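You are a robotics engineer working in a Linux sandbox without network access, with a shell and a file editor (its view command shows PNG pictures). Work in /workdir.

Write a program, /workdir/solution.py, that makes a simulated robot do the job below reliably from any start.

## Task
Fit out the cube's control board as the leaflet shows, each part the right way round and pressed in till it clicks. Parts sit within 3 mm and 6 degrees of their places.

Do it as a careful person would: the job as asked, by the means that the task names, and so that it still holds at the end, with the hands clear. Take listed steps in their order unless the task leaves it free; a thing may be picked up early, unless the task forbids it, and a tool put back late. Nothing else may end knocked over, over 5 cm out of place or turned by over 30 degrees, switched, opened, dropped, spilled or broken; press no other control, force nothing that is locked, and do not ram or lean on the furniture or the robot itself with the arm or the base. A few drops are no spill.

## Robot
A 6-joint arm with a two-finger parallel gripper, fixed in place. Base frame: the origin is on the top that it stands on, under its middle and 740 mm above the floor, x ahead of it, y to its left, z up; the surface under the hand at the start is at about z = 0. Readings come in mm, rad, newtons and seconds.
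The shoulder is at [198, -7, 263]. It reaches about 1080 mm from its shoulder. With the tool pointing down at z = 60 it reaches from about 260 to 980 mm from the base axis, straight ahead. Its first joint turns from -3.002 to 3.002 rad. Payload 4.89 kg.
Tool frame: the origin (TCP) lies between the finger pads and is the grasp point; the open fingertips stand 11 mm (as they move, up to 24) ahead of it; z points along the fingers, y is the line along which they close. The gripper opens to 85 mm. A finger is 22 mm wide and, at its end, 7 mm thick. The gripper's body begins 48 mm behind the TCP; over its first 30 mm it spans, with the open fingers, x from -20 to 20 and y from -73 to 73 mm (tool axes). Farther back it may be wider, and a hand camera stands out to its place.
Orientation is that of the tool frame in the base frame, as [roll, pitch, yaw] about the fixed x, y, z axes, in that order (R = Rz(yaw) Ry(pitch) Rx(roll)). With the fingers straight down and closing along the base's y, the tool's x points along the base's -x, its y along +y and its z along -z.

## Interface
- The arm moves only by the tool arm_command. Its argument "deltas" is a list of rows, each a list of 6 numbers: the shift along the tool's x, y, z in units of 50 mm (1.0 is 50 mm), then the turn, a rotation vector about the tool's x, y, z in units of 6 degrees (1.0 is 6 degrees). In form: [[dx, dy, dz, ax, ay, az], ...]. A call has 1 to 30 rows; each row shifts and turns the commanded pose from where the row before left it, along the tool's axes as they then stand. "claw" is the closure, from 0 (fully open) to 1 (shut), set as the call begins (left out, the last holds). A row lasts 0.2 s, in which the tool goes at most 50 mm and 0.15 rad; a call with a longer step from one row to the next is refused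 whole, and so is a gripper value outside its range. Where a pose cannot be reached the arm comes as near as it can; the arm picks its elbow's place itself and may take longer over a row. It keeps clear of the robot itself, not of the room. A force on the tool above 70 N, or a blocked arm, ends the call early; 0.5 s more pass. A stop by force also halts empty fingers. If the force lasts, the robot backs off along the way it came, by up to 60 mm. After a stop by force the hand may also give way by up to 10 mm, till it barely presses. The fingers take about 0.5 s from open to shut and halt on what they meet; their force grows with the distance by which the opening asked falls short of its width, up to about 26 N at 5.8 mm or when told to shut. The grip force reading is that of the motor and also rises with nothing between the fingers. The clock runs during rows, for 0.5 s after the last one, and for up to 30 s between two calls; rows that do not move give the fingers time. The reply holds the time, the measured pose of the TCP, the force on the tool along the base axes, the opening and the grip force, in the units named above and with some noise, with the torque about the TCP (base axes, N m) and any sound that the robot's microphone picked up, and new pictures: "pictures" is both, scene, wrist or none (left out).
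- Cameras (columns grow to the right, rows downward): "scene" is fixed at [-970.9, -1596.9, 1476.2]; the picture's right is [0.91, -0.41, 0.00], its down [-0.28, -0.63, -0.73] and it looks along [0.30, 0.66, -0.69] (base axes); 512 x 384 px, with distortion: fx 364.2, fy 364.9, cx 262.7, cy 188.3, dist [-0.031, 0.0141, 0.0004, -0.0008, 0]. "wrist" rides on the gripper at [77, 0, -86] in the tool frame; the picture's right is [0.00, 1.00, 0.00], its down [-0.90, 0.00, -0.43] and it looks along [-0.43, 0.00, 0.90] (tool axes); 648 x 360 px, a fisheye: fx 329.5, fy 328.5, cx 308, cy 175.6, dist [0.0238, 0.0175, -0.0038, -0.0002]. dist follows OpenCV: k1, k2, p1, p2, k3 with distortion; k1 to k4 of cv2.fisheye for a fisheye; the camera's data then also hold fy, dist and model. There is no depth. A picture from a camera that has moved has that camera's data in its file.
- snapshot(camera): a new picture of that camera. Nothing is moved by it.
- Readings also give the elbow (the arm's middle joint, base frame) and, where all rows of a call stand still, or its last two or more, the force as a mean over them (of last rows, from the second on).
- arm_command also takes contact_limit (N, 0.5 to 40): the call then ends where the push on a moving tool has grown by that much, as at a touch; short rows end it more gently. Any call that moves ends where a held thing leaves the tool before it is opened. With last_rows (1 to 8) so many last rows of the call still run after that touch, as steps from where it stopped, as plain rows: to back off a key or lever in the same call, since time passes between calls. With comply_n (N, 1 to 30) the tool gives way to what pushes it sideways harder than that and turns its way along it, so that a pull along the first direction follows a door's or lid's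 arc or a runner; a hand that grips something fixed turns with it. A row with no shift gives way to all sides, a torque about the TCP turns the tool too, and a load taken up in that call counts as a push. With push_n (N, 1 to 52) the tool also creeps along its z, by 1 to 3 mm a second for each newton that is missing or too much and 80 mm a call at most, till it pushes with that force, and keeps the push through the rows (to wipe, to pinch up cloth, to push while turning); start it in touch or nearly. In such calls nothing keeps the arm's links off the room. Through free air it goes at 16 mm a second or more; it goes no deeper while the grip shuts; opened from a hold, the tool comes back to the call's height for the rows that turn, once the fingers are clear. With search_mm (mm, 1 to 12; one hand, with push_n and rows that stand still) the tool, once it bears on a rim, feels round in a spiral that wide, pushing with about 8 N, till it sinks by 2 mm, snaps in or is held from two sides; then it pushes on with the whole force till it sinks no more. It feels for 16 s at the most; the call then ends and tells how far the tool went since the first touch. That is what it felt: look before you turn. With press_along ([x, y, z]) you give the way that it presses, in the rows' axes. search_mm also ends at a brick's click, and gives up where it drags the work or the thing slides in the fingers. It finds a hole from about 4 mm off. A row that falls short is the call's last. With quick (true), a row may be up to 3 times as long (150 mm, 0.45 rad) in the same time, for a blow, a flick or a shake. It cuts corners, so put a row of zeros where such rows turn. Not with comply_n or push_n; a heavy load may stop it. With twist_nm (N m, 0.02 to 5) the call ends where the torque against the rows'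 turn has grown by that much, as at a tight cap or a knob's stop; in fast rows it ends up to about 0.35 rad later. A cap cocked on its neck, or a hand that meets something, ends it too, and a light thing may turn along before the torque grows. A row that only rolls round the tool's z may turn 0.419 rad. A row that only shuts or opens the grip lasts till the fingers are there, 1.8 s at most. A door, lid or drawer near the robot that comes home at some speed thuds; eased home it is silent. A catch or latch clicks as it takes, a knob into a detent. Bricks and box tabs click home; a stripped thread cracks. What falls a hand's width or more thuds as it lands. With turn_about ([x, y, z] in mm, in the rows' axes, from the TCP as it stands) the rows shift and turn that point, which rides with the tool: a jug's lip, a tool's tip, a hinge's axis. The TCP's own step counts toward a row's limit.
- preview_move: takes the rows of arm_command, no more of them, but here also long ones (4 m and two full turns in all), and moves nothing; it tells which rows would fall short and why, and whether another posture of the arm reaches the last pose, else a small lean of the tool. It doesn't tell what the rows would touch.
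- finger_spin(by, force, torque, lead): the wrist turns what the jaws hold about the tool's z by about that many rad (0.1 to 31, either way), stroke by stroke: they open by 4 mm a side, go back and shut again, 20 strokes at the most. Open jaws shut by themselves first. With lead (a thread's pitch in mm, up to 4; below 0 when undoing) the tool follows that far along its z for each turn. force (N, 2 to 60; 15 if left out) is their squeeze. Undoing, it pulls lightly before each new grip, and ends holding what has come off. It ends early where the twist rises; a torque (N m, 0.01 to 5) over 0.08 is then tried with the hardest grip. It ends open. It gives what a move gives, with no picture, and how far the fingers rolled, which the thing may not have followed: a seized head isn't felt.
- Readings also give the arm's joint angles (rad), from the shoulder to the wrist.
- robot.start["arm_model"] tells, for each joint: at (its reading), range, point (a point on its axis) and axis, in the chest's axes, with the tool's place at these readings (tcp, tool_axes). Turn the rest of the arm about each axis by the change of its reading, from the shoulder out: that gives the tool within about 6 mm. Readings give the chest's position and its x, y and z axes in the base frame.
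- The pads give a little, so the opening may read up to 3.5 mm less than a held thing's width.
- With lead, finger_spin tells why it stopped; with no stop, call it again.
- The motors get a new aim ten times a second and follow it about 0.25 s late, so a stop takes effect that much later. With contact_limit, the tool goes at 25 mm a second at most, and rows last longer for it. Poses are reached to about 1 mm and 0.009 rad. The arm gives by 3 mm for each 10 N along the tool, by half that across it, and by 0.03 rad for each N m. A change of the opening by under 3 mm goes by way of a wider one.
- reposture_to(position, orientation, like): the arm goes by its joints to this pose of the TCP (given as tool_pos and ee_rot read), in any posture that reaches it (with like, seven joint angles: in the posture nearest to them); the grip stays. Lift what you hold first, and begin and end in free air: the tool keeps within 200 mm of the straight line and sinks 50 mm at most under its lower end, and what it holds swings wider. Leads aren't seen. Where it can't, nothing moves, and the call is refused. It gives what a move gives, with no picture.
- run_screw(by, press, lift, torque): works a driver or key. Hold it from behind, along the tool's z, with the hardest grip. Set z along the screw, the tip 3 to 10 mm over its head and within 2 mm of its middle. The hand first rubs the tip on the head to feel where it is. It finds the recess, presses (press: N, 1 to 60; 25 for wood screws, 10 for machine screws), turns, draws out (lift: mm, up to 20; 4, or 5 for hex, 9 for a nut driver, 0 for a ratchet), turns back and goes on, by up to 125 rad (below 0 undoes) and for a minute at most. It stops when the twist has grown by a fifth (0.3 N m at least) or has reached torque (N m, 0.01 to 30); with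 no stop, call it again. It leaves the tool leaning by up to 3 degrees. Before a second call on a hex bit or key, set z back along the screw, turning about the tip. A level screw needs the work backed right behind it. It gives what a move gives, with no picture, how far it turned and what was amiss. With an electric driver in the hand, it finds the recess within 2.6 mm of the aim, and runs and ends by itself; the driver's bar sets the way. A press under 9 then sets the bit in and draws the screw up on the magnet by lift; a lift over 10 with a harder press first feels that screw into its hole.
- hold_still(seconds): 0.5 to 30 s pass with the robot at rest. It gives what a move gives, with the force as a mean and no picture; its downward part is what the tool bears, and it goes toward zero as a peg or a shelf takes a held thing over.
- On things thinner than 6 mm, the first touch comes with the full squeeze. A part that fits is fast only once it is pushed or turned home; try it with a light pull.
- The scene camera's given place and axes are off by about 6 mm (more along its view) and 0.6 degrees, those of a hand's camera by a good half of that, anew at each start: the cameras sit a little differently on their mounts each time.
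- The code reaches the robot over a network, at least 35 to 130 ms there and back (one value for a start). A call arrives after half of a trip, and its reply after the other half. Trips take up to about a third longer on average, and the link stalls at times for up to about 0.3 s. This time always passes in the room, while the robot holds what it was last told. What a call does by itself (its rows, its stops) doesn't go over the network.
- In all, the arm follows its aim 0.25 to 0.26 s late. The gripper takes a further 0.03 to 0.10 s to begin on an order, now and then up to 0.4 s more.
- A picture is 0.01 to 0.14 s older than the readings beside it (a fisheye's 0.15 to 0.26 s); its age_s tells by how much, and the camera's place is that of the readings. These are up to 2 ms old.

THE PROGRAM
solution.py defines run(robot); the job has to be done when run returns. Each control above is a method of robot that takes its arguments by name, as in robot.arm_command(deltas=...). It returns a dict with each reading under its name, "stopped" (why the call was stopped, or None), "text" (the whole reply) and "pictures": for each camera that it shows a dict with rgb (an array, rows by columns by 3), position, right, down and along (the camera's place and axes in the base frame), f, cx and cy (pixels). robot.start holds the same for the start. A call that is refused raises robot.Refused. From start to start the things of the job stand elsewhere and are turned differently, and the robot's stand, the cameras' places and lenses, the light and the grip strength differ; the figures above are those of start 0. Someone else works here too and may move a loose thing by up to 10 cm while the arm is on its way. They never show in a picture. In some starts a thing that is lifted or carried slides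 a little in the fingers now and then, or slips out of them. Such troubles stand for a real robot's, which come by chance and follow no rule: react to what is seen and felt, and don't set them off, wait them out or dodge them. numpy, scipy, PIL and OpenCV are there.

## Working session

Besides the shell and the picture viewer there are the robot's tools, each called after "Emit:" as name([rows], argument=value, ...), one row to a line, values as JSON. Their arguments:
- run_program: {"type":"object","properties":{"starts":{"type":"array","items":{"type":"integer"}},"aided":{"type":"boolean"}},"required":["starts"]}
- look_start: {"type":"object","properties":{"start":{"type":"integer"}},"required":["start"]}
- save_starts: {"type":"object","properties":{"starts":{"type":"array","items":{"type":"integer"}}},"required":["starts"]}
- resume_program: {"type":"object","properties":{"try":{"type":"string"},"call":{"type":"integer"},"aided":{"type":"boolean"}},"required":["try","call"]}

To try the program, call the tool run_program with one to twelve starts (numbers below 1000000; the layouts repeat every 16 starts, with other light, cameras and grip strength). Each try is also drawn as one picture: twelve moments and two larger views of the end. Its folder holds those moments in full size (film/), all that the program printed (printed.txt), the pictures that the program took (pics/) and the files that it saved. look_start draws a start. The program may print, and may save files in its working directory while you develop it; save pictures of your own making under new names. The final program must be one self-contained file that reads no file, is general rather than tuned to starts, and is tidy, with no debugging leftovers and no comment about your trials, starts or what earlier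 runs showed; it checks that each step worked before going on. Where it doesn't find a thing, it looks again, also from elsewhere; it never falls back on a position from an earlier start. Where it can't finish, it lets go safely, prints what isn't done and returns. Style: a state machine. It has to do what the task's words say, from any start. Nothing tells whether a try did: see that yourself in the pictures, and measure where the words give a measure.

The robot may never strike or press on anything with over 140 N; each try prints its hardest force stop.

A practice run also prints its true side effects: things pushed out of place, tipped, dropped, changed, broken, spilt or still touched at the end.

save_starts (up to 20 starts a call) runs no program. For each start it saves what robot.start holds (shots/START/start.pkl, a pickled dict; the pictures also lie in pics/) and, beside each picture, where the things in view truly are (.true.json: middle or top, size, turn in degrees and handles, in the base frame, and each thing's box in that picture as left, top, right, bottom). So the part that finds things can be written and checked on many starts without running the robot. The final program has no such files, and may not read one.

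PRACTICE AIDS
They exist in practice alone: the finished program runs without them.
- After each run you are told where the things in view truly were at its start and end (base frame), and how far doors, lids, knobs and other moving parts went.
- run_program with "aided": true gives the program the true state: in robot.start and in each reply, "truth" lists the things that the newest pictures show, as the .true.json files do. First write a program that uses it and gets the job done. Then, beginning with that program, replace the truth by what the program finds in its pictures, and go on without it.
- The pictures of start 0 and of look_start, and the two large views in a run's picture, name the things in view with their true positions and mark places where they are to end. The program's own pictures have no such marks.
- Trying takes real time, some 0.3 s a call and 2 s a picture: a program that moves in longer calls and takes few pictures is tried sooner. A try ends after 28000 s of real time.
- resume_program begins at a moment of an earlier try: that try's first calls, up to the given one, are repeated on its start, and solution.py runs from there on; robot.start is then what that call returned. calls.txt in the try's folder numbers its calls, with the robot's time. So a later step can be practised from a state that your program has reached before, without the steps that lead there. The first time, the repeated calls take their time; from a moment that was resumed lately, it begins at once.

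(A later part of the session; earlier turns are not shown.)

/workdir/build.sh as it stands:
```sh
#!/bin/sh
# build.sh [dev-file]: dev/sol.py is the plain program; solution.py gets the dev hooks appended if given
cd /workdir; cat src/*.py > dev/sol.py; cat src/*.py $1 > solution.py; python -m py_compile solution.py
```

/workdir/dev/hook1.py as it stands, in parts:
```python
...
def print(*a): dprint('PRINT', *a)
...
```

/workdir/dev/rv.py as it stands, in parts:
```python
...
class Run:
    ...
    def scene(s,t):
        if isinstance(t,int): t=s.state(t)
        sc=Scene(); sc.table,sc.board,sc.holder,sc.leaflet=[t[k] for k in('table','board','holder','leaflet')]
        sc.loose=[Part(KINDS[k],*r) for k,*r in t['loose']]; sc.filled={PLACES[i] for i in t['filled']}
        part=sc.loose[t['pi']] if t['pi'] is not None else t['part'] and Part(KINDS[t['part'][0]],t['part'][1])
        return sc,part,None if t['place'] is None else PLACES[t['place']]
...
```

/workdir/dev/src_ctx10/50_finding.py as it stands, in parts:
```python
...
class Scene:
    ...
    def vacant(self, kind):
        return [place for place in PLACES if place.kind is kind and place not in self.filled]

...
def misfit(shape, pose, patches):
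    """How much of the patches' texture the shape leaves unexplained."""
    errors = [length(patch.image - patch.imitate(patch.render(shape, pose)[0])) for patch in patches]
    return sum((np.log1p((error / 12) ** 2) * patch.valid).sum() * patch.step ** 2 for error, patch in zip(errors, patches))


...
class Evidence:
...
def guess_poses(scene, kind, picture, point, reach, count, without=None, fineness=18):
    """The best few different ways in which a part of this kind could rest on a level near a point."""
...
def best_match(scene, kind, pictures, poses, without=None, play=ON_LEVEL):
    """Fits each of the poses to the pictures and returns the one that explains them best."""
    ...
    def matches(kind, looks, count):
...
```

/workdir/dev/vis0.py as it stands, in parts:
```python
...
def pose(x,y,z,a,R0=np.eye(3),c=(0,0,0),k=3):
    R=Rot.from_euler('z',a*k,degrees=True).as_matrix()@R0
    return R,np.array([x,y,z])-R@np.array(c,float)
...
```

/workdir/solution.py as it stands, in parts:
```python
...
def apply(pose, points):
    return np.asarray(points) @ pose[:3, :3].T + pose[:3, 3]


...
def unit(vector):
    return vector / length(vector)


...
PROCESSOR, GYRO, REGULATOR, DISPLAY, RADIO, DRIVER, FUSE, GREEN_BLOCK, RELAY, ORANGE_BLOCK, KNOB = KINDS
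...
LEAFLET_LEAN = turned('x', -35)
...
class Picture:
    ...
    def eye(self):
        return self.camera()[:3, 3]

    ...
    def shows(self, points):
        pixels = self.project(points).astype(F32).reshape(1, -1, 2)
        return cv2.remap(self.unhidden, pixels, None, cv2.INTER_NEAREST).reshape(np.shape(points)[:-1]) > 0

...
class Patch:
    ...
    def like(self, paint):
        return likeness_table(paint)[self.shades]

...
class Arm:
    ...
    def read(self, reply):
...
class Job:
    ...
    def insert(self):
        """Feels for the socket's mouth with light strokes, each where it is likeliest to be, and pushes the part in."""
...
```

```bash
cd /workdir; ./build.sh; awk 'length>140{print FILENAME": "FNR": "length}' src/*.py; python - <<'E'
import ast,re,collections
s=open('/workdir/solution.py').read(); t=ast.parse(s)
words=collections.Counter(re.findall(r'[A-Za-z_]\w*',re.sub(r'""".*?"""|#.*?$','',s,flags=re.S|re.M)))
names=set()
for n in ast.walk(t):
    if isinstance(n,(ast.FunctionDef,ast.ClassDef)): names.add(n.name)
    if isinstance(n,ast.Name) and isinstance(n.ctx,ast.Store): names.add(n.id)
    if isinstance(n,ast.Attribute) and isinstance(n.ctx,ast.Store): names.add(n.attr)
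    if isinstance(n,ast.arg): names.add(n.arg)
    if isinstance(n,ast.alias): names.add((n.asname or n.name).split('.')[-1])
print('once',[n for n in names if words[n]<2])
for f in ast.walk(t):
    if isinstance(f,ast.FunctionDef):
        st={n.id for n in ast.walk(f) if isinstance(n,ast.Name) and isinstance(n.ctx,ast.Store)}|{a.arg for a in f.args.args}
        ld={n.id for n in ast.walk(f) if isinstance(n,ast.Name) and isinstance(n.ctx,ast.Load)}
        if st-ld-{'_','self'}: print(f.name,st-ld-{'_','self'})
E
grep -n -i -E "start [0-9]|trial|earlier run|layout|debug|truth|open\(" solution.py | head; grep -n "#" solution.py | grep -v -- "-----" | cut -c1-170 | sed 's/.*#/#/' | head -60
```

```text
src/50_finding.py: 226: 144
src/50_finding.py: 288: 149
src/50_finding.py: 445: 149
src/50_finding.py: 551: 141
src/50_finding.py: 566: 144
once ['PROCESSOR', 'RADIO', 'DRIVER', 'KNOB', 'GYRO']
1047:def best_few(kind, trials, count):
1048:    return distinct(kind, [pose for _, pose in sorted(trials, key=lambda trial: -trial[0])], count, 5, 35)
1054:    evidence, trials = Evidence(patch, scene.explained(patch, without)), []
1058:        trials += [evidence.slide(kind.shape, shifted(x, y, level) @ turned('z', yaw) @ rest) for yaw in yaws]
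1059:    return best_few(kind, trials, count)
1064:    shape, trials = part.kind.shape, []
1075:        trials.append((agreement @ scores, shifted(*middle - point) @ pose))
1076:    return best_few(part.kind, trials, count)
# Every part's frame has its origin under its plug and, once the part is seated, the board's axes:
# x to the right and y upward in the leaflet's view from above.
# in the order of the leaflet's steps
# the panel and the space under it, from its front edge
# the colour in full light, the share of it that is left in deep shade, and the most white that glare adds
# The links as rows of balls: base column, shoulder, upper arm, elbow, forearm and three wrist links.
# the first balls always clear the stand
# in a socket
# in the holder
# against the walls
# the maker's name, and under it four words
# the least and the wanted room between the arm and itself, the leaflet or the wall
# way: shifts of the tool, from free air down to none
# straight up, else aside and then up
# tool: in the part's frame; height: of the pads over its rest
# a part that lies no higher than this is handled with the fingertips right down at its rest
# from there it settles
# its corners swerve
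# the arm hardly gets there: only the ways that give it room are tried, with more directions of the hand
# long ways more often
# N for each mm that the arm gives
# the setbacks after which a place is put off, and given up
# how far the board may still be slid
# the state to go on with after a setback
# also a refused call or a picture that can't be fitted: the hand is made safe first
# ---- moves that several states use
# the empty hand goes back the way it came
# ---- the states
# the fingertips graze the table, or they would ride over it
# the tips advance as they close
# a module clicks a little before it is right down
# a part that has slid in the fingers reaches the table early
```

```bash
cd /workdir; for n in 226 288 445 551 566; do sed -n "$((n-2)),$((n+1))p" src/50_finding.py; echo --; done; grep -n -E "REGULATOR|DISPLAY" src/*.py | cut -c1-170
```

```text
    def bare_edges(out):
        front = np.linspace((-200, -out, 0), (200, -out, 0), 20)
        ends = [np.linspace(10 * way, 130 * way, 9) + (x, 0, 0) for x in (-210 - out, 210 + out) for way in (np.eye(3)[1], LEAFLET_LEAN[:3, 2])]
        return top_view(pictures, apply_each(poses, np.vstack([front, *ends])), 'white')[0].sum(1)
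--
        covered = hidden and length(unit(line) - unit(hidden.middle - eye)) < (
            hidden.kind.shape.radius / length(hidden.middle - eye) + .6 * shape.radius / length(line))
        if len(rows) == most or covered or unit(line)[2] > (-.5 if len(rows) > 3 else -.35) or picture.shows(apply(pose, shape.corners)).mean() < .9:
            continue
--
        areas, qualities = zip(*(evidence.judge(shape, pose) for evidence in evidences))
        matches.append(Part(kind, pose, doubt_from(pictures[-1], middle), np.mean(qualities), np.mean(areas)))
    return max(matches, key=lambda match: match.area * (1 + .12 * min(match.pose[2, 2], 0)) - .6 * misfit(shape, match.pose, patches) / len(patches))

--
        points = [point for point in points if scene.in_sight(picture, point)
                  and (kind is lost or scene.on_table(point, 25) and not scene.on_board(point))]
        return [best_match(scene, kind, [picture], guess_poses(scene, kind, picture, point, 14, 2, fineness=10)) for point in points[:count]]

--
    found = []
    for kind in KINDS:
        found += matches(kind, np.maximum(patch.like(kind.body.paint), patch.like('charcoal') * (kind is DISPLAY)), 2 * len(scene.vacant(kind)))
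    for part in sorted(found, key=lambda part: -part.area):
--
src/20_things.py:107:PROCESSOR, GYRO, REGULATOR, DISPLAY, RADIO, DRIVER, FUSE, GREEN_BLOCK, RELAY, ORANGE_BLOCK, KNOB = KINDS
src/50_finding.py:463:    patch, lead = fine_patch(picture, REGULATOR.shape, pose), 0
src/50_finding.py:464:    faces, depth = patch.render(REGULATOR.shape, pose)
src/50_finding.py:490:    lead = {RELAY: relay_lead, REGULATOR: regulator_lead}.get(kind)
src/50_finding.py:566:        found += matches(kind, np.maximum(patch.like(kind.body.paint), patch.like('charcoal') * (kind is DISPLAY)), 2 * len(scene.vacant(kind)))
```

```bash
cd /workdir; python - <<'E'
import sys
sys.path.insert(0,'/workdir/dev'); from ed import F
with F('50') as f:
    f.r("""        ends = [np.linspace(10 * way, 130 * way, 9) + (x, 0, 0) for x in (-210 - out, 210 + out) for way in (np.eye(3)[1], LEAFLET_LEAN[:3, 2])]""",
"""        ends = [np.linspace(10 * way, 130 * way, 9) + (x, 0, 0)
                for x in (-210 - out, 210 + out) for way in (np.eye(3)[1], LEAFLET_LEAN[:3, 2])]""")
    f.r("""        if len(rows) == most or covered or unit(line)[2] > (-.5 if len(rows) > 3 else -.35) or picture.shows(apply(pose, shape.corners)).mean() < .9:""",
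"""        too_flat = unit(line)[2] > (-.5 if len(rows) > 3 else -.35)
        if len(rows) == most or covered or too_flat or picture.shows(apply(pose, shape.corners)).mean() < .9:""")
    f.r("""    return max(matches, key=lambda match: match.area * (1 + .12 * min(match.pose[2, 2], 0)) - .6 * misfit(shape, match.pose, patches) / len(patches))""",
"""    return max(matches, key=lambda match: (match.area * (1 + .12 * min(match.pose[2, 2], 0))
                                           - .6 * misfit(shape, match.pose, patches) / len(patches)))""")
    f.r("""        return [best_match(scene, kind, [picture], guess_poses(scene, kind, picture, point, 14, 2, fineness=10)) for point in points[:count]]""",
"""        return [best_match(scene, kind, [picture], guess_poses(scene, kind, picture, point, 14, 2, fineness=10))
                for point in points[:count]]""")
    f.r("""        found += matches(kind, np.maximum(patch.like(kind.body.paint), patch.like('charcoal') * (kind is DISPLAY)), 2 * len(scene.vacant(kind)))""",
"""        coloured = np.maximum(patch.like(kind.body.paint), patch.like('charcoal') * (kind is DISPLAY))
        found += matches(kind, coloured, 2 * len(scene.vacant(kind)))""")
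E
sed -i 's/\btrials\b/guesses/g; s/lambda trial: -trial\[0\]/lambda guess: -guess[0]/' src/50_finding.py; grep -n -E "\bguesses\b" src/50_finding.py | cut -c1-170; grep -n -E "coloured|too_flat" src/50_finding.py | cut -c1-100; ./build.sh; awk 'length>140' solution.py | wc -l
```

```text
403:def best_few(kind, guesses, count):
404:    return distinct(kind, [pose for _, pose in sorted(guesses, key=lambda guess: -guess[0])], count, 5, 35)
410:    evidence, guesses = Evidence(patch, scene.explained(patch, without)), []
414:        guesses += [evidence.slide(kind.shape, shifted(x, y, level) @ turned('z', yaw) @ rest) for yaw in yaws]
415:    return best_few(kind, guesses, count)
420:    shape, guesses = part.kind.shape, []
431:        guesses.append((agreement @ scores, shifted(*middle - point) @ pose))
432:    return best_few(part.kind, guesses, count)
482:    guesses = guess_poses(scene, kind, pictures[-1], part.middle, 12, 3, part)
484:        guesses = guess_poses(scene, kind, pictures[-2], part.middle, 12, 2, part) + guesses
485:    found = best_match(scene, kind, pictures, distinct(kind, guesses, 5, 3, 20), part)
488:        guesses = guess_tumbled(scene, part, found.middle, pictures, 5) + [found.pose, part.pose]
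489:        tumbled = best_match(scene, kind, pictures, distinct(kind, guesses, 7, 2, 12), part, ANYHOW)
289:        too_flat = unit(line)[2] > (-.5 if len(rows) > 3 else -.35)
290:        if len(rows) == most or covered or too_flat or picture.shows(apply(pose, shape.corners))
570:        coloured = np.maximum(patch.like(kind.body.paint), patch.like('charcoal') * (kind is DIS
571:        found += matches(kind, coloured, 2 * len(scene.vacant(kind)))
0
```

```bash
cd /workdir; rm -rf dev/src_ctx11; cp -r src dev/src_ctx11; cmp solution.py dev/sol.py && grep -c "dev hooks" solution.py
```

```text
0
```

Emit:
run_program(starts=[4003,4015,4000,4001,4002,4004,4005,4006,4007,4008,4009,4010])

```text
start 4003: the program ran to its end; ended at 1642 s after 458 calls; force stops 0; side effects: none; picture: runs/054_start4003/film.png
truly, at the start (base frame, mm): control board middle [270.0, -250.0, 19.0], turned 180.0 degrees; black processor module middle [563.0, -466.0, 7.0], turned 168.0 degrees; green regulator module middle [553.0, -273.0, 11.0], turned 45.0 degrees; purple gyro module middle [216.0, -94.0, 7.0], turned 91.0 degrees; blue radio module middle [667.0, -137.0, 7.0], turned 61.0 degrees; white display module middle [685.0, -348.0, 8.0], turned 139.0 degrees; red driver module middle [518.0, -390.0, 13.0], turned -122.0 degrees; red driver module middle [364.0, -72.0, 13.0], turned -111.0 degrees; red driver module middle [508.0, -143.0, 13.0], turned -172.0 degrees; yellow fuse middle [248.0, -45.0, 2.0], turned -24.0 degrees; yellow fuse middle [307.0, -88.0, 2.0], turned -154.0 degrees; green terminal block middle [328.0, -373.0, 12.0], turned -104.0 degrees; green terminal block middle [176.0, -29.0, 7.0], turned -141.0 degrees; teal relay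 middle [201.0, -376.0, 13.0], turned 107.0 degrees; leaflet middle [253.0, -509.0, 133.0], turned -179.0 degrees
truly, at the end (base frame, mm): control board middle [299.0, -249.0, 19.0], turned -180.0 degrees; black processor module middle [227.0, -235.0, 24.0], turned 179.0 degrees; green regulator module middle [277.0, -262.0, 28.0], turned -180.0 degrees; purple gyro module middle [277.0, -195.0, 23.0], turned -179.0 degrees; blue radio module middle [178.0, -296.0, 24.0], turned -180.0 degrees; white display module middle [180.0, -201.0, 24.0], turned -180.0 degrees; red driver module middle [329.0, -241.0, 29.0], turned -180.0 degrees; red driver module middle [375.0, -241.0, 29.0], turned 180.0 degrees; red driver module middle [421.0, -241.0, 29.0], turned 180.0 degrees; yellow fuse middle [375.0, -285.0, 27.0], turned -2.0 degrees; yellow fuse middle [421.0, -285.0, 27.0], turned 0.0 degrees; yellow fuse middle [329.0, -285.0, 27.0], turned 3.0 degrees; green terminal block middle [421.0, -316.0, 29.0], turned 180.0 degrees; green terminal block middle [329.0, -316.0, 29.0], turned -180.0 degrees; green terminal block middle [375.0, -316.0, 29.0], turned -179.0 degrees; orange terminal block middle [277.0, -316.0, 29.0], turned -180.0 degrees
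The processor is in.
look: the gyro is not where it was seen
The gyro is in.
The regulator is in.
The display is in.
The radio is in.
The driver is in.
The driver is in.
The driver is in.
release: the fuse does not stand in its socket
The fuse is in.
release: the fuse does not stand in its socket
The fuse is in.
The fuse is in.
The green block is in.
The green block is in.
The green block is in.
The relay is in.
The orange block is in.
The knob is in.
The knob is in.
The knob is in.
The board is fitted out.

start 4015: the program ran to its end; ended at 1486 s after 445 calls; force stops 0; side effects: none; picture: runs/054_start4015/film.png
truly, at the start (base frame, mm): control board middle [250.0, -430.0, 19.0], turned -90.0 degrees; black processor module middle [84.0, -240.0, 7.0], turned 158.0 degrees; green regulator module middle [175.0, -173.0, 11.0], turned -102.0 degrees; purple gyro module middle [312.0, 13.0, 7.0], turned 61.0 degrees; blue radio module middle [372.0, -218.0, 7.0], turned 15.0 degrees; white display module middle [318.0, -111.0, 8.0], turned -94.0 degrees; red driver module middle [460.0, -144.0, 13.0], turned 48.0 degrees; red driver module middle [374.0, -340.0, 13.0], turned 16.0 degrees; red driver module middle [447.0, -74.0, 13.0], turned -16.0 degrees; yellow fuse middle [84.0, -454.0, 2.0], turned 90.0 degrees; yellow fuse middle [101.0, -592.0, 2.0], turned 159.0 degrees; green terminal block middle [30.0, -474.0, 7.0], turned 141.0 degrees; orange terminal block middle [230.0, -697.0, 23.0], turned 7.0 degrees; teal relay middle [383.0, -594.0, 13.0], turned 88.0 degrees; grey knob middle [51.0, -580.0, 8.0], turned -70.0 degrees; grey knob middle [374.0, -503.0, 8.0], turned 13.0 degrees
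truly, at the end (base frame, mm): control board middle [250.0, -430.0, 19.0], turned -90.0 degrees; black processor module middle [236.0, -502.0, 24.0], turned -90.0 degrees; green regulator module middle [262.0, -452.0, 28.0], turned -90.0 degrees; purple gyro module middle [196.0, -452.0, 23.0], turned -90.0 degrees; blue radio module middle [296.0, -551.0, 24.0], turned -90.0 degrees; white display module middle [202.0, -549.0, 24.0], turned -90.0 degrees; red driver module middle [242.0, -400.0, 29.0], turned -90.0 degrees; red driver module middle [242.0, -308.0, 29.0], turned -90.0 degrees; red driver module middle [242.0, -354.0, 29.0], turned -90.0 degrees; yellow fuse middle [286.0, -400.0, 27.0], turned 89.0 degrees; yellow fuse middle [286.0, -354.0, 27.0], turned 90.0 degrees; yellow fuse middle [286.0, -308.0, 27.0], turned -91.0 degrees; green terminal block middle [317.0, -353.0, 29.0], turned -90.0 degrees; green terminal block middle [317.0, -399.0, 29.0], turned -90.0 degrees; green terminal block middle [317.0, -307.0, 29.0], turned -90.0 degrees; orange terminal block middle [317.0, -451.0, 29.0], turned -90.0 degrees
The processor is in.
The gyro is in.
The regulator is in.
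The display is in.
The radio is in.
The driver is in.
The driver is in.
The driver is in.
The fuse is in.
The fuse is in.
The fuse is in.
The green block is in.
The green block is in.
The green block is in.
The relay is in.
The orange block is in.
The knob is in.
The knob is in.
The knob is in.
The board is fitted out.

start 4000: the program ran to its end; ended at 1459 s after 421 calls; force stops 0; side effects: none; picture: runs/054_start4000/film.png
truly, at the start (base frame, mm): control board middle [300.0, -480.0, 19.0], turned -90.0 degrees; black processor module middle [224.0, -192.0, 7.0], turned 36.0 degrees; green regulator module middle [34.0, -428.0, 11.0], turned 64.0 degrees; purple gyro module middle [378.0, -272.0, 7.0], turned 97.0 degrees; blue radio module middle [328.0, -128.0, 7.0], turned -108.0 degrees; white display module middle [426.0, -91.0, 8.0], turned 124.0 degrees; red driver module middle [392.0, -195.0, 13.0], turned -21.0 degrees; red driver module middle [147.0, -234.0, 13.0], turned -48.0 degrees; red driver module middle [284.0, -265.0, 13.0], turned -58.0 degrees; yellow fuse middle [376.0, -700.0, 2.0], turned 127.0 degrees; yellow fuse middle [427.0, -414.0, 2.0], turned -37.0 degrees; yellow fuse middle [197.0, -713.0, 12.0], turned 106.0 degrees; green terminal block middle [80.0, -764.0, 12.0], turned 114.0 degrees; green terminal block middle [159.0, -713.0, 12.0], turned 11.0 degrees; green terminal block middle [444.0, -923.0, 7.0], turned -48.0 degrees; orange terminal block middle [184.0, -451.0, 7.0], turned 129.0 degrees
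truly, at the end (base frame, mm): control board middle [300.0, -480.0, 19.0], turned -90.0 degrees; black processor module middle [286.0, -552.0, 24.0], turned -90.0 degrees; green regulator module middle [312.0, -502.0, 28.0], turned -90.0 degrees; purple gyro module middle [246.0, -502.0, 23.0], turned -89.0 degrees; blue radio module middle [346.0, -601.0, 24.0], turned -90.0 degrees; white display module middle [252.0, -599.0, 24.0], turned -90.0 degrees; red driver module middle [292.0, -358.0, 29.0], turned -90.0 degrees; red driver module middle [292.0, -450.0, 29.0], turned -90.0 degrees; red driver module middle [292.0, -404.0, 29.0], turned -90.0 degrees; yellow fuse middle [336.0, -450.0, 27.0], turned -90.0 degrees; green terminal block middle [367.0, -404.0, 29.0], turned -90.0 degrees; green terminal block middle [367.0, -449.0, 29.0], turned -90.0 degrees; orange terminal block middle [367.0, -501.0, 29.0], turned -90.0 degrees; teal relay middle [362.0, -552.0, 29.0], turned -90.0 degrees; grey knob middle [242.0, -450.0, 35.0], turned -36.0 degrees; grey knob middle [242.0, -358.0, 35.0], turned -95.0 degrees
The processor is in.
The gyro is in.
pick: the fingers did not close on the part
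look: the regulator is not where it was seen
The regulator is in.
The display is in.
carry: stopped in row 22: the held thing left the tool; the commanded pose is now the measured one
The radio is in.
carry: stopped in row 14: the held thing left the tool; the commanded pose is now the measured one
carry: stopped in row 3: the held thing left the tool; the commanded pose is now the measured one
The driver is in.
The driver is in.
The driver is in.
The fuse is in.
The fuse is in.
The fuse is in.
The green block is in.
The green block is in.
The green block is in.
The relay is in.
The orange block is in.
The knob is in.
The knob is in.
The knob is in.
The board is fitted out.

start 4001: the program ran to its end; ended at 1347 s after 393 calls; force stops 0; side effects: none; picture: runs/054_start4001/film.png
truly, at the start (base frame, mm): control board middle [300.0, 420.0, 19.0], turned -90.0 degrees; black processor module middle [372.0, 769.0, 7.0], turned -88.0 degrees; green regulator module middle [253.0, 832.0, 11.0], turned -173.0 degrees; blue radio module middle [350.0, 857.0, 7.0], turned 6.0 degrees; white display module middle [513.0, 742.0, 8.0], turned 102.0 degrees; red driver module middle [309.0, 617.0, 13.0], turned 3.0 degrees; red driver module middle [393.0, 638.0, 13.0], turned -12.0 degrees; red driver module middle [306.0, 705.0, 13.0], turned 76.0 degrees; yellow fuse middle [159.0, 351.0, 2.0], turned 55.0 degrees; yellow fuse middle [252.0, 156.0, 16.0], turned 114.0 degrees; green terminal block middle [486.0, 42.0, 12.0], turned -7.0 degrees; green terminal block middle [388.0, 140.0, 7.0], turned -79.0 degrees; orange terminal block middle [507.0, 134.0, 7.0], turned 123.0 degrees; teal relay middle [425.0, 14.0, 13.0], turned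 44.0 degrees; grey knob middle [395.0, 221.0, 8.0], turned 144.0 degrees; grey knob middle [517.0, 173.0, 8.0], turned 122.0 degrees
truly, at the end (base frame, mm): control board middle [299.0, 419.0, 19.0], turned -90.0 degrees; black processor module middle [286.0, 347.0, 24.0], turned -90.0 degrees; green regulator module middle [311.0, 398.0, 28.0], turned -89.0 degrees; purple gyro module middle [245.0, 397.0, 23.0], turned -90.0 degrees; blue radio module middle [346.0, 299.0, 24.0], turned -90.0 degrees; white display module middle [252.0, 300.0, 24.0], turned -90.0 degrees; red driver module middle [290.0, 541.0, 29.0], turned -90.0 degrees; red driver module middle [291.0, 449.0, 29.0], turned -90.0 degrees; red driver module middle [290.0, 495.0, 29.0], turned -90.0 degrees; green terminal block middle [365.0, 542.0, 29.0], turned -90.0 degrees; green terminal block middle [365.0, 496.0, 29.0], turned -89.0 degrees; green terminal block middle [366.0, 450.0, 29.0], turned -90.0 degrees; orange terminal block middle [366.0, 398.0, 29.0], turned -89.0 degrees; teal relay middle [361.0, 348.0, 30.0], turned -89.0 degrees; grey knob middle [240.0, 541.0, 35.0], turned 32.0 degrees; grey knob middle [241.0, 449.0, 35.0], turned 28.0 degrees
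The processor is in.
The gyro is in.
The regulator is in.
The display is in.
The radio is in.
The driver is in.
The driver is in.
The driver is in.
The fuse is in.
The fuse is in.
The fuse is in.
set_down: stopped in row 8: the held thing left the tool; the commanded pose is now the measured one
set_down: stopped in row 6: the held thing left the tool; the commanded pose is now the measured one
The green block is in.
The green block is in.
The green block is in.
The relay is in.
set_down: stopped in row 15: the held thing left the tool; the commanded pose is now the measured one
lift: the part has left the fingers
recover: stopped in row 2: the held thing left the tool; the commanded pose is now the measured one
The orange block is in.
The knob is in.
The knob is in.
The knob is in.
The board is fitted out.

start 4002: the program ran to its end; ended at 1142 s after 377 calls; force stops 0; side effects: none; picture: runs/054_start4002/film.png
truly, at the start (base frame, mm): control board middle [540.0, -262.0, 19.0], turned 45.0 degrees; black processor module middle [548.0, 51.0, 7.0], turned 76.0 degrees; green regulator module middle [328.0, 44.0, 11.0], turned -119.0 degrees; purple gyro module middle [432.0, 216.0, 7.0], turned -24.0 degrees; blue radio module middle [474.0, 297.0, 7.0], turned -21.0 degrees; white display module middle [247.0, -5.0, 8.0], turned -54.0 degrees; red driver module middle [410.0, 4.0, 13.0], turned 177.0 degrees; red driver module middle [331.0, -102.0, 13.0], turned -2.0 degrees; red driver module middle [392.0, -129.0, 13.0], turned 153.0 degrees; yellow fuse middle [911.0, -220.0, 2.0], turned -29.0 degrees; yellow fuse middle [634.0, -403.0, 2.0], turned -23.0 degrees; yellow fuse middle [596.0, -518.0, 2.0], turned -20.0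 degrees; green terminal block middle [883.0, -251.0, 12.0], turned 97.0 degrees; orange terminal block middle [619.0, 16.0, 7.0], turned -162.0 degrees; teal relay middle [824.0, -219.0, 13.0], turned 50.0 degrees; grey knob middle [591.0, -56.0, 8.0], turned 3.0 degrees
truly, at the end (base frame, mm): control board middle [539.0, -261.0, 19.0], turned 45.0 degrees; black processor module middle [601.0, -221.0, 24.0], turned 45.0 degrees; green regulator module middle [547.0, -238.0, 28.0], turned 44.0 degrees; purple gyro module middle [593.0, -285.0, 23.0], turned 45.0 degrees; blue radio module middle [593.0, -144.0, 24.0], turned 44.0 degrees; white display module middle [658.0, -212.0, 24.0], turned 44.0 degrees; red driver module middle [458.0, -353.0, 29.0], turned 45.0 degrees; red driver module middle [491.0, -321.0, 29.0], turned 44.0 degrees; red driver module middle [524.0, -288.0, 29.0], turned 44.0 degrees; yellow fuse middle [493.0, -257.0, 27.0], turned 45.0 degrees; yellow fuse middle [427.0, -322.0, 27.0], turned -134.0 degrees; yellow fuse middle [460.0, -289.0, 27.0], turned 44.0 degrees; green terminal block middle [471.0, -235.0, 29.0], turned 45.0 degrees; green terminal block middle [438.0, -267.0, 29.0], turned 44.0 degrees; green terminal block middle [405.0, -299.0, 29.0], turned 45.0 degrees; orange terminal block middle [508.0, -198.0, 29.0], turned 44.0 degrees
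The processor is in.
The gyro is in.
The regulator is in.
The display is in.
The radio is in.
The driver is in.
The driver is in.
The driver is in.
The fuse is in.
The fuse is in.
carry: stopped in row 25: the held thing left the tool; the commanded pose is now the measured one
carry: stopped in row 13: the held thing left the tool; the commanded pose is now the measured one
The fuse is in.
The green block is in.
The green block is in.
The green block is in.
The relay is in.
The orange block is in.
The knob is in.
The knob is in.
The knob is in.
The board is fitted out.

start 4004: the program ran to its end; ended at 1044 s after 332 calls; force stops 0; side effects: none; picture: runs/054_start4004/film.png
truly, at the start (base frame, mm): control board middle [480.0, 300.0, 19.0], turned 0.0 degrees; black processor module middle [271.0, 322.0, 7.0], turned -13.0 degrees; green regulator module middle [215.0, 230.0, 11.0], turned 168.0 degrees; purple gyro module middle [197.0, 419.0, 7.0], turned -36.0 degrees; blue radio module middle [73.0, 360.0, 7.0], turned 89.0 degrees; white display module middle [53.0, 423.0, 8.0], turned 38.0 degrees; red driver module middle [69.0, 244.0, 13.0], turned 115.0 degrees; red driver module middle [274.0, 206.0, 13.0], turned -147.0 degrees; red driver module middle [465.0, 120.0, 13.0], turned 163.0 degrees; yellow fuse middle [515.0, 427.0, 2.0], turned -123.0 degrees; yellow fuse middle [543.0, 123.0, 2.0], turned 21.0 degrees; yellow fuse middle [747.0, 319.0, 12.0], turned 10.0 degrees; green terminal block middle [789.0, 206.0, 7.0], turned -67.0 degrees; orange terminal block middle [486.0, 62.0, 7.0], turned -60.0 degrees; teal relay middle [857.0, 334.0, 13.0], turned 12.0 degrees; grey knob middle [848.0, 490.0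, 8.0], turned 117.0 degrees
truly, at the end (base frame, mm): control board middle [479.0, 300.0, 19.0], turned 0.0 degrees; black processor module middle [551.0, 286.0, 24.0], turned 0.0 degrees; green regulator module middle [501.0, 312.0, 28.0], turned 0.0 degrees; purple gyro module middle [501.0, 246.0, 23.0], turned 1.0 degrees; blue radio module middle [600.0, 346.0, 24.0], turned 0.0 degrees; white display module middle [599.0, 252.0, 24.0], turned 0.0 degrees; red driver module middle [449.0, 292.0, 29.0], turned 0.0 degrees; red driver module middle [357.0, 292.0, 29.0], turned 0.0 degrees; red driver module middle [403.0, 292.0, 29.0], turned 0.0 degrees; yellow fuse middle [449.0, 336.0, 27.0], turned 178.0 degrees; yellow fuse middle [403.0, 336.0, 27.0], turned 178.0 degrees; yellow fuse middle [357.0, 336.0, 27.0], turned 180.0 degrees; green terminal block middle [403.0, 367.0, 29.0], turned 0.0 degrees; green terminal block middle [449.0, 367.0, 29.0], turned 0.0 degrees; green terminal block middle [357.0, 367.0, 29.0], turned 0.0 degrees; orange terminal block middle [501.0, 367.0, 29.0], turned 0.0 degrees
The processor is in.
The gyro is in.
The regulator is in.
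The display is in.
The radio is in.
The driver is in.
The driver is in.
The driver is in.
The fuse is in.
release: the fuse does not stand in its socket
The fuse is in.
The fuse is in.
The green block is in.
The green block is in.
The green block is in.
The relay is in.
The orange block is in.
The knob is in.
The knob is in.
The knob is in.
The board is fitted out.

start 4005: the program ran to its end; ended at 1091 s after 358 calls; force stops 0; side effects: none; picture: runs/054_start4005/film.png
truly, at the start (base frame, mm): control board middle [516.0, -134.0, 19.0], turned -49.0 degrees; black processor module middle [344.0, 39.0, 7.0], turned 3.0 degrees; green regulator module middle [287.0, -27.0, 11.0], turned -171.0 degrees; purple gyro module middle [383.0, 107.0, 7.0], turned -67.0 degrees; blue radio module middle [370.0, 179.0, 7.0], turned -161.0 degrees; white display module middle [459.0, 125.0, 8.0], turned -130.0 degrees; red driver module middle [491.0, 177.0, 13.0], turned 169.0 degrees; red driver module middle [432.0, 313.0, 13.0], turned 4.0 degrees; red driver module middle [410.0, -225.0, 13.0], turned 20.0 degrees; yellow fuse middle [831.0, -389.0, 2.0], turned 12.0 degrees; yellow fuse middle [407.0, -357.0, 2.0], turned -71.0 degrees; yellow fuse middle [897.0, -239.0, 2.0], turned 176.0 degrees; green terminal block middle [846.0, -220.0, 12.0], turned 86.0 degrees; green terminal block middle [537.0, -339.0, 7.0], turned 56.0 degrees; orange terminal block middle [716.0, -227.0, 7.0], turned -30.0 degrees; teal relay middle [760.0, -486.0, 13.0], turned 167.0 degrees
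truly, at the end (base frame, mm): control board middle [515.0, -134.0, 19.0], turned -48.0 degrees; black processor module middle [553.0, -197.0, 24.0], turned -48.0 degrees; green regulator module middle [539.0, -142.0, 28.0], turned -49.0 degrees; purple gyro module middle [490.0, -186.0, 23.0], turned -49.0 degrees; blue radio module middle [630.0, -193.0, 24.0], turned -49.0 degrees; white display module middle [559.0, -255.0, 24.0], turned -48.0 degrees; red driver module middle [490.0, -117.0, 29.0], turned -48.0 degrees; red driver module middle [459.0, -82.0, 29.0], turned -48.0 degrees; red driver module middle [428.0, -48.0, 29.0], turned -49.0 degrees; yellow fuse middle [523.0, -87.0, 27.0], turned 132.0 degrees; green terminal block middle [515.0, -32.0, 29.0], turned -49.0 degrees; green terminal block middle [546.0, -67.0, 29.0], turned -50.0 degrees; orange terminal block middle [580.0, -106.0, 29.0], turned -48.0 degrees; teal relay middle [610.0, -146.0, 29.0], turned -48.0 degrees; grey knob middle [391.0, -81.0, 35.0], turned -179.0 degrees; grey knob middle [422.0, -116.0, 35.0], turned 74.0 degrees
The processor is in.
The gyro is in.
The regulator is in.
The display is in.
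The radio is in.
The driver is in.
look: the driver is not where it was seen
The driver is in.
The driver is in.
The fuse is in.
The fuse is in.
The fuse is in.
The green block is in.
The green block is in.
The green block is in.
The relay is in.
The orange block is in.
The knob is in.
The knob is in.
The knob is in.
The board is fitted out.

start 4006: the program ran to its end; ended at 1049 s after 348 calls; force stops 0; side effects: none; picture: runs/054_start4006/film.png
truly, at the start (base frame, mm): control board middle [300.0, -430.0, 19.0], turned -90.0 degrees; black processor module middle [317.0, -6.0, 7.0], turned -32.0 degrees; green regulator module middle [359.0, -118.0, 11.0], turned 127.0 degrees; purple gyro module middle [228.0, -178.0, 7.0], turned -115.0 degrees; blue radio module middle [487.0, -5.0, 7.0], turned 154.0 degrees; white display module middle [392.0, -33.0, 8.0], turned -15.0 degrees; red driver module middle [424.0, -129.0, 13.0], turned -80.0 degrees; red driver module middle [340.0, -202.0, 13.0], turned -46.0 degrees; red driver module middle [401.0, -197.0, 13.0], turned -128.0 degrees; yellow fuse middle [112.0, -375.0, 2.0], turned -98.0 degrees; yellow fuse middle [114.0, -536.0, 2.0], turned -43.0 degrees; yellow fuse middle [45.0, -593.0, 2.0], turned -111.0 degrees; green terminal block middle [411.0, -628.0, 12.0], turned 70.0 degrees; green terminal block middle [190.0, -529.0, 7.0], turned 43.0 degrees; green terminal block middle [350.0, -685.0, 7.0], turned -58.0 degrees; orange terminal block middle [379.0, -730.0, 7.0], turned -177.0 degrees
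truly, at the end (base frame, mm): control board middle [299.0, -429.0, 19.0], turned -90.0 degrees; black processor module middle [286.0, -501.0, 24.0], turned -90.0 degrees; green regulator module middle [311.0, -451.0, 28.0], turned -90.0 degrees; purple gyro module middle [246.0, -451.0, 23.0], turned -90.0 degrees; blue radio module middle [346.0, -550.0, 24.0], turned -90.0 degrees; white display module middle [252.0, -549.0, 24.0], turned -90.0 degrees; red driver module middle [291.0, -307.0, 29.0], turned -90.0 degrees; red driver module middle [291.0, -353.0, 29.0], turned -90.0 degrees; red driver module middle [291.0, -399.0, 29.0], turned -90.0 degrees; yellow fuse middle [335.0, -307.0, 27.0], turned 92.0 degrees; yellow fuse middle [335.0, -399.0, 27.0], turned 88.0 degrees; green terminal block middle [366.0, -353.0, 29.0], turned -90.0 degrees; green terminal block middle [366.0, -399.0, 29.0], turned -90.0 degrees; orange terminal block middle [366.0, -451.0, 29.0], turned -89.0 degrees; teal relay middle [361.0, -501.0, 29.0], turned -89.0 degrees; grey knob middle [241.0, -399.0, 35.0], turned 134.0 degrees
look: the processor is not where it was seen
The processor is in.
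The gyro is in.
The regulator is in.
The display is in.
The radio is in.
The driver is in.
The driver is in.
The driver is in.
The fuse is in.
The fuse is in.
The fuse is in.
The green block is in.
The green block is in.
The green block is in.
The relay is in.
The orange block is in.
The knob is in.
The knob is in.
The knob is in.
The board is fitted out.

start 4007: the program ran to its end; ended at 1023 s after 319 calls; force stops 0; side effects: none; picture: runs/054_start4007/film.png
truly, at the start (base frame, mm): control board middle [473.0, 86.0, 19.0], turned 139.0 degrees; black processor module middle [535.0, 297.0, 7.0], turned 19.0 degrees; green regulator module middle [603.0, 255.0, 11.0], turned 31.0 degrees; purple gyro module middle [845.0, 347.0, 7.0], turned 57.0 degrees; blue radio module middle [692.0, 159.0, 7.0], turned -163.0 degrees; white display module middle [645.0, 208.0, 8.0], turned 41.0 degrees; red driver module middle [854.0, 214.0, 13.0], turned 113.0 degrees; red driver module middle [741.0, 253.0, 13.0], turned -118.0 degrees; red driver module middle [741.0, 337.0, 13.0], turned -52.0 degrees; yellow fuse middle [227.0, 101.0, 2.0], turned -32.0 degrees; yellow fuse middle [409.0, -53.0, 2.0], turned 103.0 degrees; yellow fuse middle [390.0, -298.0, 2.0], turned 154.0 degrees; green terminal block middle [377.0, -139.0, 12.0], turned 55.0 degrees; green terminal block middle [178.0, -173.0, 7.0], turned 127.0 degrees; green terminal block middle [491.0, -113.0, 7.0], turned 116.0 degrees; orange terminal block middle [441.0, -211.0, 7.0], turned 161.0 degrees
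truly, at the end (base frame, mm): control board middle [472.0, 86.0, 19.0], turned 139.0 degrees; black processor module middle [427.0, 144.0, 24.0], turned 139.0 degrees; green regulator module middle [448.0, 92.0, 28.0], turned 138.0 degrees; purple gyro module middle [491.0, 141.0, 23.0], turned 138.0 degrees; blue radio module middle [351.0, 132.0, 24.0], turned 138.0 degrees; white display module middle [415.0, 201.0, 24.0], turned 139.0 degrees; red driver module middle [500.0, 72.0, 29.0], turned 138.0 degrees; red driver module middle [569.0, 12.0, 29.0], turned 138.0 degrees; red driver module middle [534.0, 42.0, 29.0], turned 138.0 degrees; yellow fuse middle [540.0, -22.0, 27.0], turned 136.0 degrees; yellow fuse middle [505.0, 9.0, 27.0], turned 136.0 degrees; yellow fuse middle [471.0, 39.0, 27.0], turned 140.0 degrees; green terminal block middle [519.0, -45.0, 29.0], turned 137.0 degrees; orange terminal block middle [411.0, 51.0, 29.0], turned 138.0 degrees; teal relay middle [377.0, 87.0, 29.0], turned 139.0 degrees; grey knob middle [567.0, 79.0, 35.0], turned -110.0 degrees
The processor is in.
The gyro is in.
The regulator is in.
The display is in.
The radio is in.
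The driver is in.
The driver is in.
The driver is in.
The fuse is in.
release: the fuse does not stand in its socket
The fuse is in.
release: the fuse does not stand in its socket
The fuse is in.
The green block is in.
The green block is in.
The green block is in.
The relay is in.
The orange block is in.
The knob is in.
The knob is in.
The knob is in.
The board is fitted out.

start 4008: the program ran to its end; ended at 1282 s after 375 calls; force stops 0; side effects: none; picture: runs/054_start4008/film.png
truly, at the start (base frame, mm): control board middle [398.0, -177.0, 19.0], turned 107.0 degrees; black processor module middle [796.0, -95.0, 7.0], turned -96.0 degrees; green regulator module middle [648.0, -277.0, 11.0], turned -119.0 degrees; purple gyro module middle [615.0, -370.0, 7.0], turned 142.0 degrees; blue radio module middle [688.0, -532.0, 7.0], turned 129.0 degrees; white display module middle [721.0, -335.0, 8.0], turned 28.0 degrees; red driver module middle [689.0, -415.0, 13.0], turned -89.0 degrees; red driver module middle [559.0, -391.0, 13.0], turned -75.0 degrees; red driver module middle [796.0, -358.0, 13.0], turned -65.0 degrees; yellow fuse middle [195.0, -81.0, 2.0], turned 115.0 degrees; yellow fuse middle [226.0, -257.0, 2.0], turned -112.0 degrees; green terminal block middle [201.0, -396.0, 12.0], turned -89.0 degrees; green terminal block middle [181.0, -373.0, 7.0], turned -21.0 degrees; teal relay middle [125.0, -287.0, 23.0], turned -10.0 degrees
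truly, at the end (base frame, mm): control board middle [397.0, -176.0, 19.0], turned 107.0 degrees; black processor module middle [389.0, -103.0, 24.0], turned 107.0 degrees; green regulator module middle [379.0, -158.0, 28.0], turned 108.0 degrees; purple gyro module middle [442.0, -139.0, 23.0], turned 107.0 degrees; blue radio module middle [318.0, -74.0, 24.0], turned 107.0 degrees; white display module middle [408.0, -48.0, 24.0], turned 108.0 degrees; red driver module middle [414.0, -202.0, 29.0], turned 107.0 degrees; red driver module middle [441.0, -290.0, 29.0], turned 107.0 degrees; red driver module middle [428.0, -246.0, 29.0], turned 107.0 degrees; yellow fuse middle [386.0, -259.0, 27.0], turned 109.0 degrees; yellow fuse middle [372.0, -215.0, 27.0], turned 107.0 degrees; yellow fuse middle [399.0, -303.0, 27.0], turned 108.0 degrees; green terminal block middle [356.0, -268.0, 29.0], turned 107.0 degrees; green terminal block middle [370.0, -312.0, 29.0], turned 107.0 degrees; green terminal block middle [342.0, -225.0, 29.0], turned 107.0 degrees; orange terminal block middle [327.0, -175.0, 29.0], turned 107.0 degrees
The processor is in.
The gyro is in.
carry: stopped in row 21: the held thing left the tool; the commanded pose is now the measured one
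The regulator is in.
The display is in.
The radio is in.
The driver is in.
The driver is in.
The driver is in.
insert: the fuse does not enter its socket
The fuse is in.
The fuse is in.
The fuse is in.
The green block is in.
The green block is in.
The green block is in.
The relay is in.
The orange block is in.
The knob is in.
The knob is in.
The knob is in.
The board is fitted out.

start 4009: the program ran to its end; ended at 1157 s after 377 calls; force stops 0; side effects: none; picture: runs/054_start4009/film.png
truly, at the start (base frame, mm): control board middle [478.0, -43.0, 19.0], turned -41.0 degrees; black processor module middle [201.0, -23.0, 7.0], turned -117.0 degrees; green regulator module middle [333.0, -153.0, 11.0], turned -153.0 degrees; purple gyro module middle [307.0, 119.0, 7.0], turned -91.0 degrees; blue radio module middle [303.0, 326.0, 7.0], turned 79.0 degrees; white display module middle [253.0, -92.0, 8.0], turned -33.0 degrees; red driver module middle [176.0, 156.0, 13.0], turned 148.0 degrees; red driver module middle [312.0, 243.0, 13.0], turned 89.0 degrees; red driver module middle [221.0, 237.0, 13.0], turned -48.0 degrees; yellow fuse middle [713.0, -191.0, 2.0], turned 162.0 degrees; yellow fuse middle [842.0, -239.0, 2.0], turned 96.0 degrees; yellow fuse middle [629.0, -223.0, 12.0], turned 148.0 degrees; green terminal block middle [648.0, -134.0, 12.0], turned -164.0 degrees; green terminal block middle [525.0, -340.0, 12.0], turned -53.0 degrees; green terminal block middle [706.0, -105.0, 7.0], turned 39.0 degrees; orange terminal block middle [594.0, -170.0, 7.0], turned -101.0 degrees
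truly, at the end (base frame, mm): control board middle [477.0, -43.0, 19.0], turned -41.0 degrees; black processor module middle [522.0, -100.0, 24.0], turned -41.0 degrees; green regulator module middle [502.0, -48.0, 28.0], turned -41.0 degrees; purple gyro module middle [458.0, -98.0, 23.0], turned -42.0 degrees; blue radio module middle [599.0, -88.0, 24.0], turned -41.0 degrees; white display module middle [535.0, -157.0, 24.0], turned -41.0 degrees; red driver module middle [449.0, -29.0, 29.0], turned -41.0 degrees; red driver module middle [380.0, 32.0, 29.0], turned -42.0 degrees; red driver module middle [415.0, 1.0, 29.0], turned -41.0 degrees; yellow fuse middle [444.0, 35.0, 27.0], turned -42.0 degrees; yellow fuse middle [478.0, 4.0, 27.0], turned 137.0 degrees; yellow fuse middle [409.0, 65.0, 27.0], turned -42.0 degrees; green terminal block middle [464.0, 58.0, 29.0], turned -41.0 degrees; green terminal block middle [499.0, 28.0, 29.0], turned -41.0 degrees; orange terminal block middle [538.0, -7.0, 29.0], turned -42.0 degrees; teal relay middle [572.0, -44.0, 30.0], turned -41.0 degrees
The processor is in.
carry: the part has left the fingers
recover: stopped in row 2: the held thing left the tool; the commanded pose is now the measured one
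The gyro is in.
The regulator is in.
The display is in.
The radio is in.
The driver is in.
The driver is in.
The driver is in.
The fuse is in.
The fuse is in.
set_down: stopped in row 28: the held thing left the tool; the commanded pose is now the measured one
The fuse is in.
set_down: stopped in row 9: the held thing left the tool; the commanded pose is now the measured one
The green block is in.
The green block is in.
The green block is in.
The relay is in.
The orange block is in.
The knob is in.
The knob is in.
The knob is in.
The board is fitted out.

start 4010: the program ran to its end; ended at 1117 s after 349 calls; force stops 0; side effects: none; picture: runs/054_start4010/film.png
truly, at the start (base frame, mm): control board middle [330.0, -394.0, 19.0], turned -88.0 degrees; black processor module middle [231.0, -152.0, 7.0], turned -86.0 degrees; green regulator module middle [384.0, -164.0, 11.0], turned -124.0 degrees; purple gyro module middle [327.0, -187.0, 7.0], turned -3.0 degrees; blue radio module middle [430.0, 69.0, 7.0], turned -60.0 degrees; white display module middle [399.0, -94.0, 8.0], turned 118.0 degrees; red driver module middle [368.0, 3.0, 13.0], turned -165.0 degrees; red driver module middle [339.0, 63.0, 13.0], turned 8.0 degrees; red driver module middle [94.0, -407.0, 13.0], turned 42.0 degrees; yellow fuse middle [172.0, -522.0, 2.0], turned 42.0 degrees; yellow fuse middle [409.0, -777.0, 2.0], turned -106.0 degrees; green terminal block middle [73.0, -684.0, 12.0], turned -52.0 degrees; green terminal block middle [94.0, -741.0, 7.0], turned 52.0 degrees; green terminal block middle [182.0, -611.0, 7.0], turned 74.0 degrees; orange terminal block middle [478.0, -699.0, 7.0], turned 179.0 degrees; teal relay middle [294.0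, -803.0, 13.0], turned 59.0 degrees
truly, at the end (base frame, mm): control board middle [330.0, -394.0, 19.0], turned -88.0 degrees; black processor module middle [318.0, -466.0, 24.0], turned -88.0 degrees; green regulator module middle [343.0, -415.0, 28.0], turned -89.0 degrees; purple gyro module middle [276.0, -417.0, 23.0], turned -88.0 degrees; blue radio module middle [380.0, -513.0, 24.0], turned -88.0 degrees; white display module middle [286.0, -514.0, 24.0], turned -88.0 degrees; red driver module middle [317.0, -272.0, 29.0], turned -88.0 degrees; red driver module middle [319.0, -318.0, 29.0], turned -88.0 degrees; red driver module middle [321.0, -364.0, 29.0], turned -89.0 degrees; yellow fuse middle [361.0, -270.0, 27.0], turned 94.0 degrees; yellow fuse middle [365.0, -363.0, 27.0], turned 90.0 degrees; green terminal block middle [394.0, -315.0, 29.0], turned -88.0 degrees; green terminal block middle [396.0, -361.0, 29.0], turned -88.0 degrees; orange terminal block middle [397.0, -413.0, 29.0], turned -89.0 degrees; teal relay middle [394.0, -463.0, 29.0], turned -88.0 degrees; grey knob middle [267.0, -274.0, 35.0], turned -27.0 degrees
The processor is in.
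The gyro is in.
The regulator is in.
The display is in.
The radio is in.
The driver is in.
The driver is in.
The driver is in.
The fuse is in.
release: the fuse does not stand in its socket
The fuse is in.
The fuse is in.
The green block is in.
The green block is in.
The green block is in.
The relay is in.
The orange block is in.
The knob is in.
The knob is in.
The knob is in.
The board is fitted out.
```

```bash
cd /workdir; ls runs/054_start4003 runs/054_start4003/film | head -40; ls runs/054_start4003/pics | tail -5; cat dev/mont.py
```

```text
runs/054_start4003:
calls.txt
film
film.png
pics
printed.txt
solution.py

runs/054_start4003/film:
00_0s.png
01_50s.png
02_124s.png
03_193s.png
04_272s.png
05_387s.png
06_534s.png
07_748s.png
08_1032s.png
09_1213s.png
10_1451s.png
11_1642s.png
512_wrist.png
513_wrist.json
513_wrist.png
514_wrist.json
514_wrist.png
import sys,cv2,numpy as np,glob
def mont(ims,cols,out,sc=1.0):
    ims=[cv2.resize(i,None,fx=sc,fy=sc,interpolation=cv2.INTER_CUBIC if sc>1 else cv2.INTER_AREA) if sc!=1 else i for i in ims]
    h=max(i.shape[0] for i in ims); w=max(i.shape[1] for i in ims)
    ims=[np.pad(i,((0,h-i.shape[0]),(0,w-i.shape[1]),(0,0))) for i in ims]
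    while len(ims)%cols: ims.append(np.zeros_like(ims[0]))
    cv2.imwrite(out,np.vstack([np.hstack(ims[i:i+cols]) for i in range(0,len(ims),cols)]))
if __name__=='__main__':
    run,idx,cols,sc=sys.argv[1],eval(sys.argv[2]),int(sys.argv[3]),float(sys.argv[4])
    fs=sorted(glob.glob(glob.glob(f'/workdir/runs/{run}*')[0]+'/pics/*wrist.png'))
    ims=[cv2.imread(fs[i]) for i in idx]
    if len(sys.argv)>6: ims=[i[::-1,::-1].copy() for i in ims]
    for i,im in zip(idx,ims): cv2.putText(im,str(i)+' '+fs[i].split('/')[-1][:3],(3,14),0,.5,(0,255,255),1)
    mont(ims,cols,'/workdir/pics/'+sys.argv[5]+'.png',sc)
```

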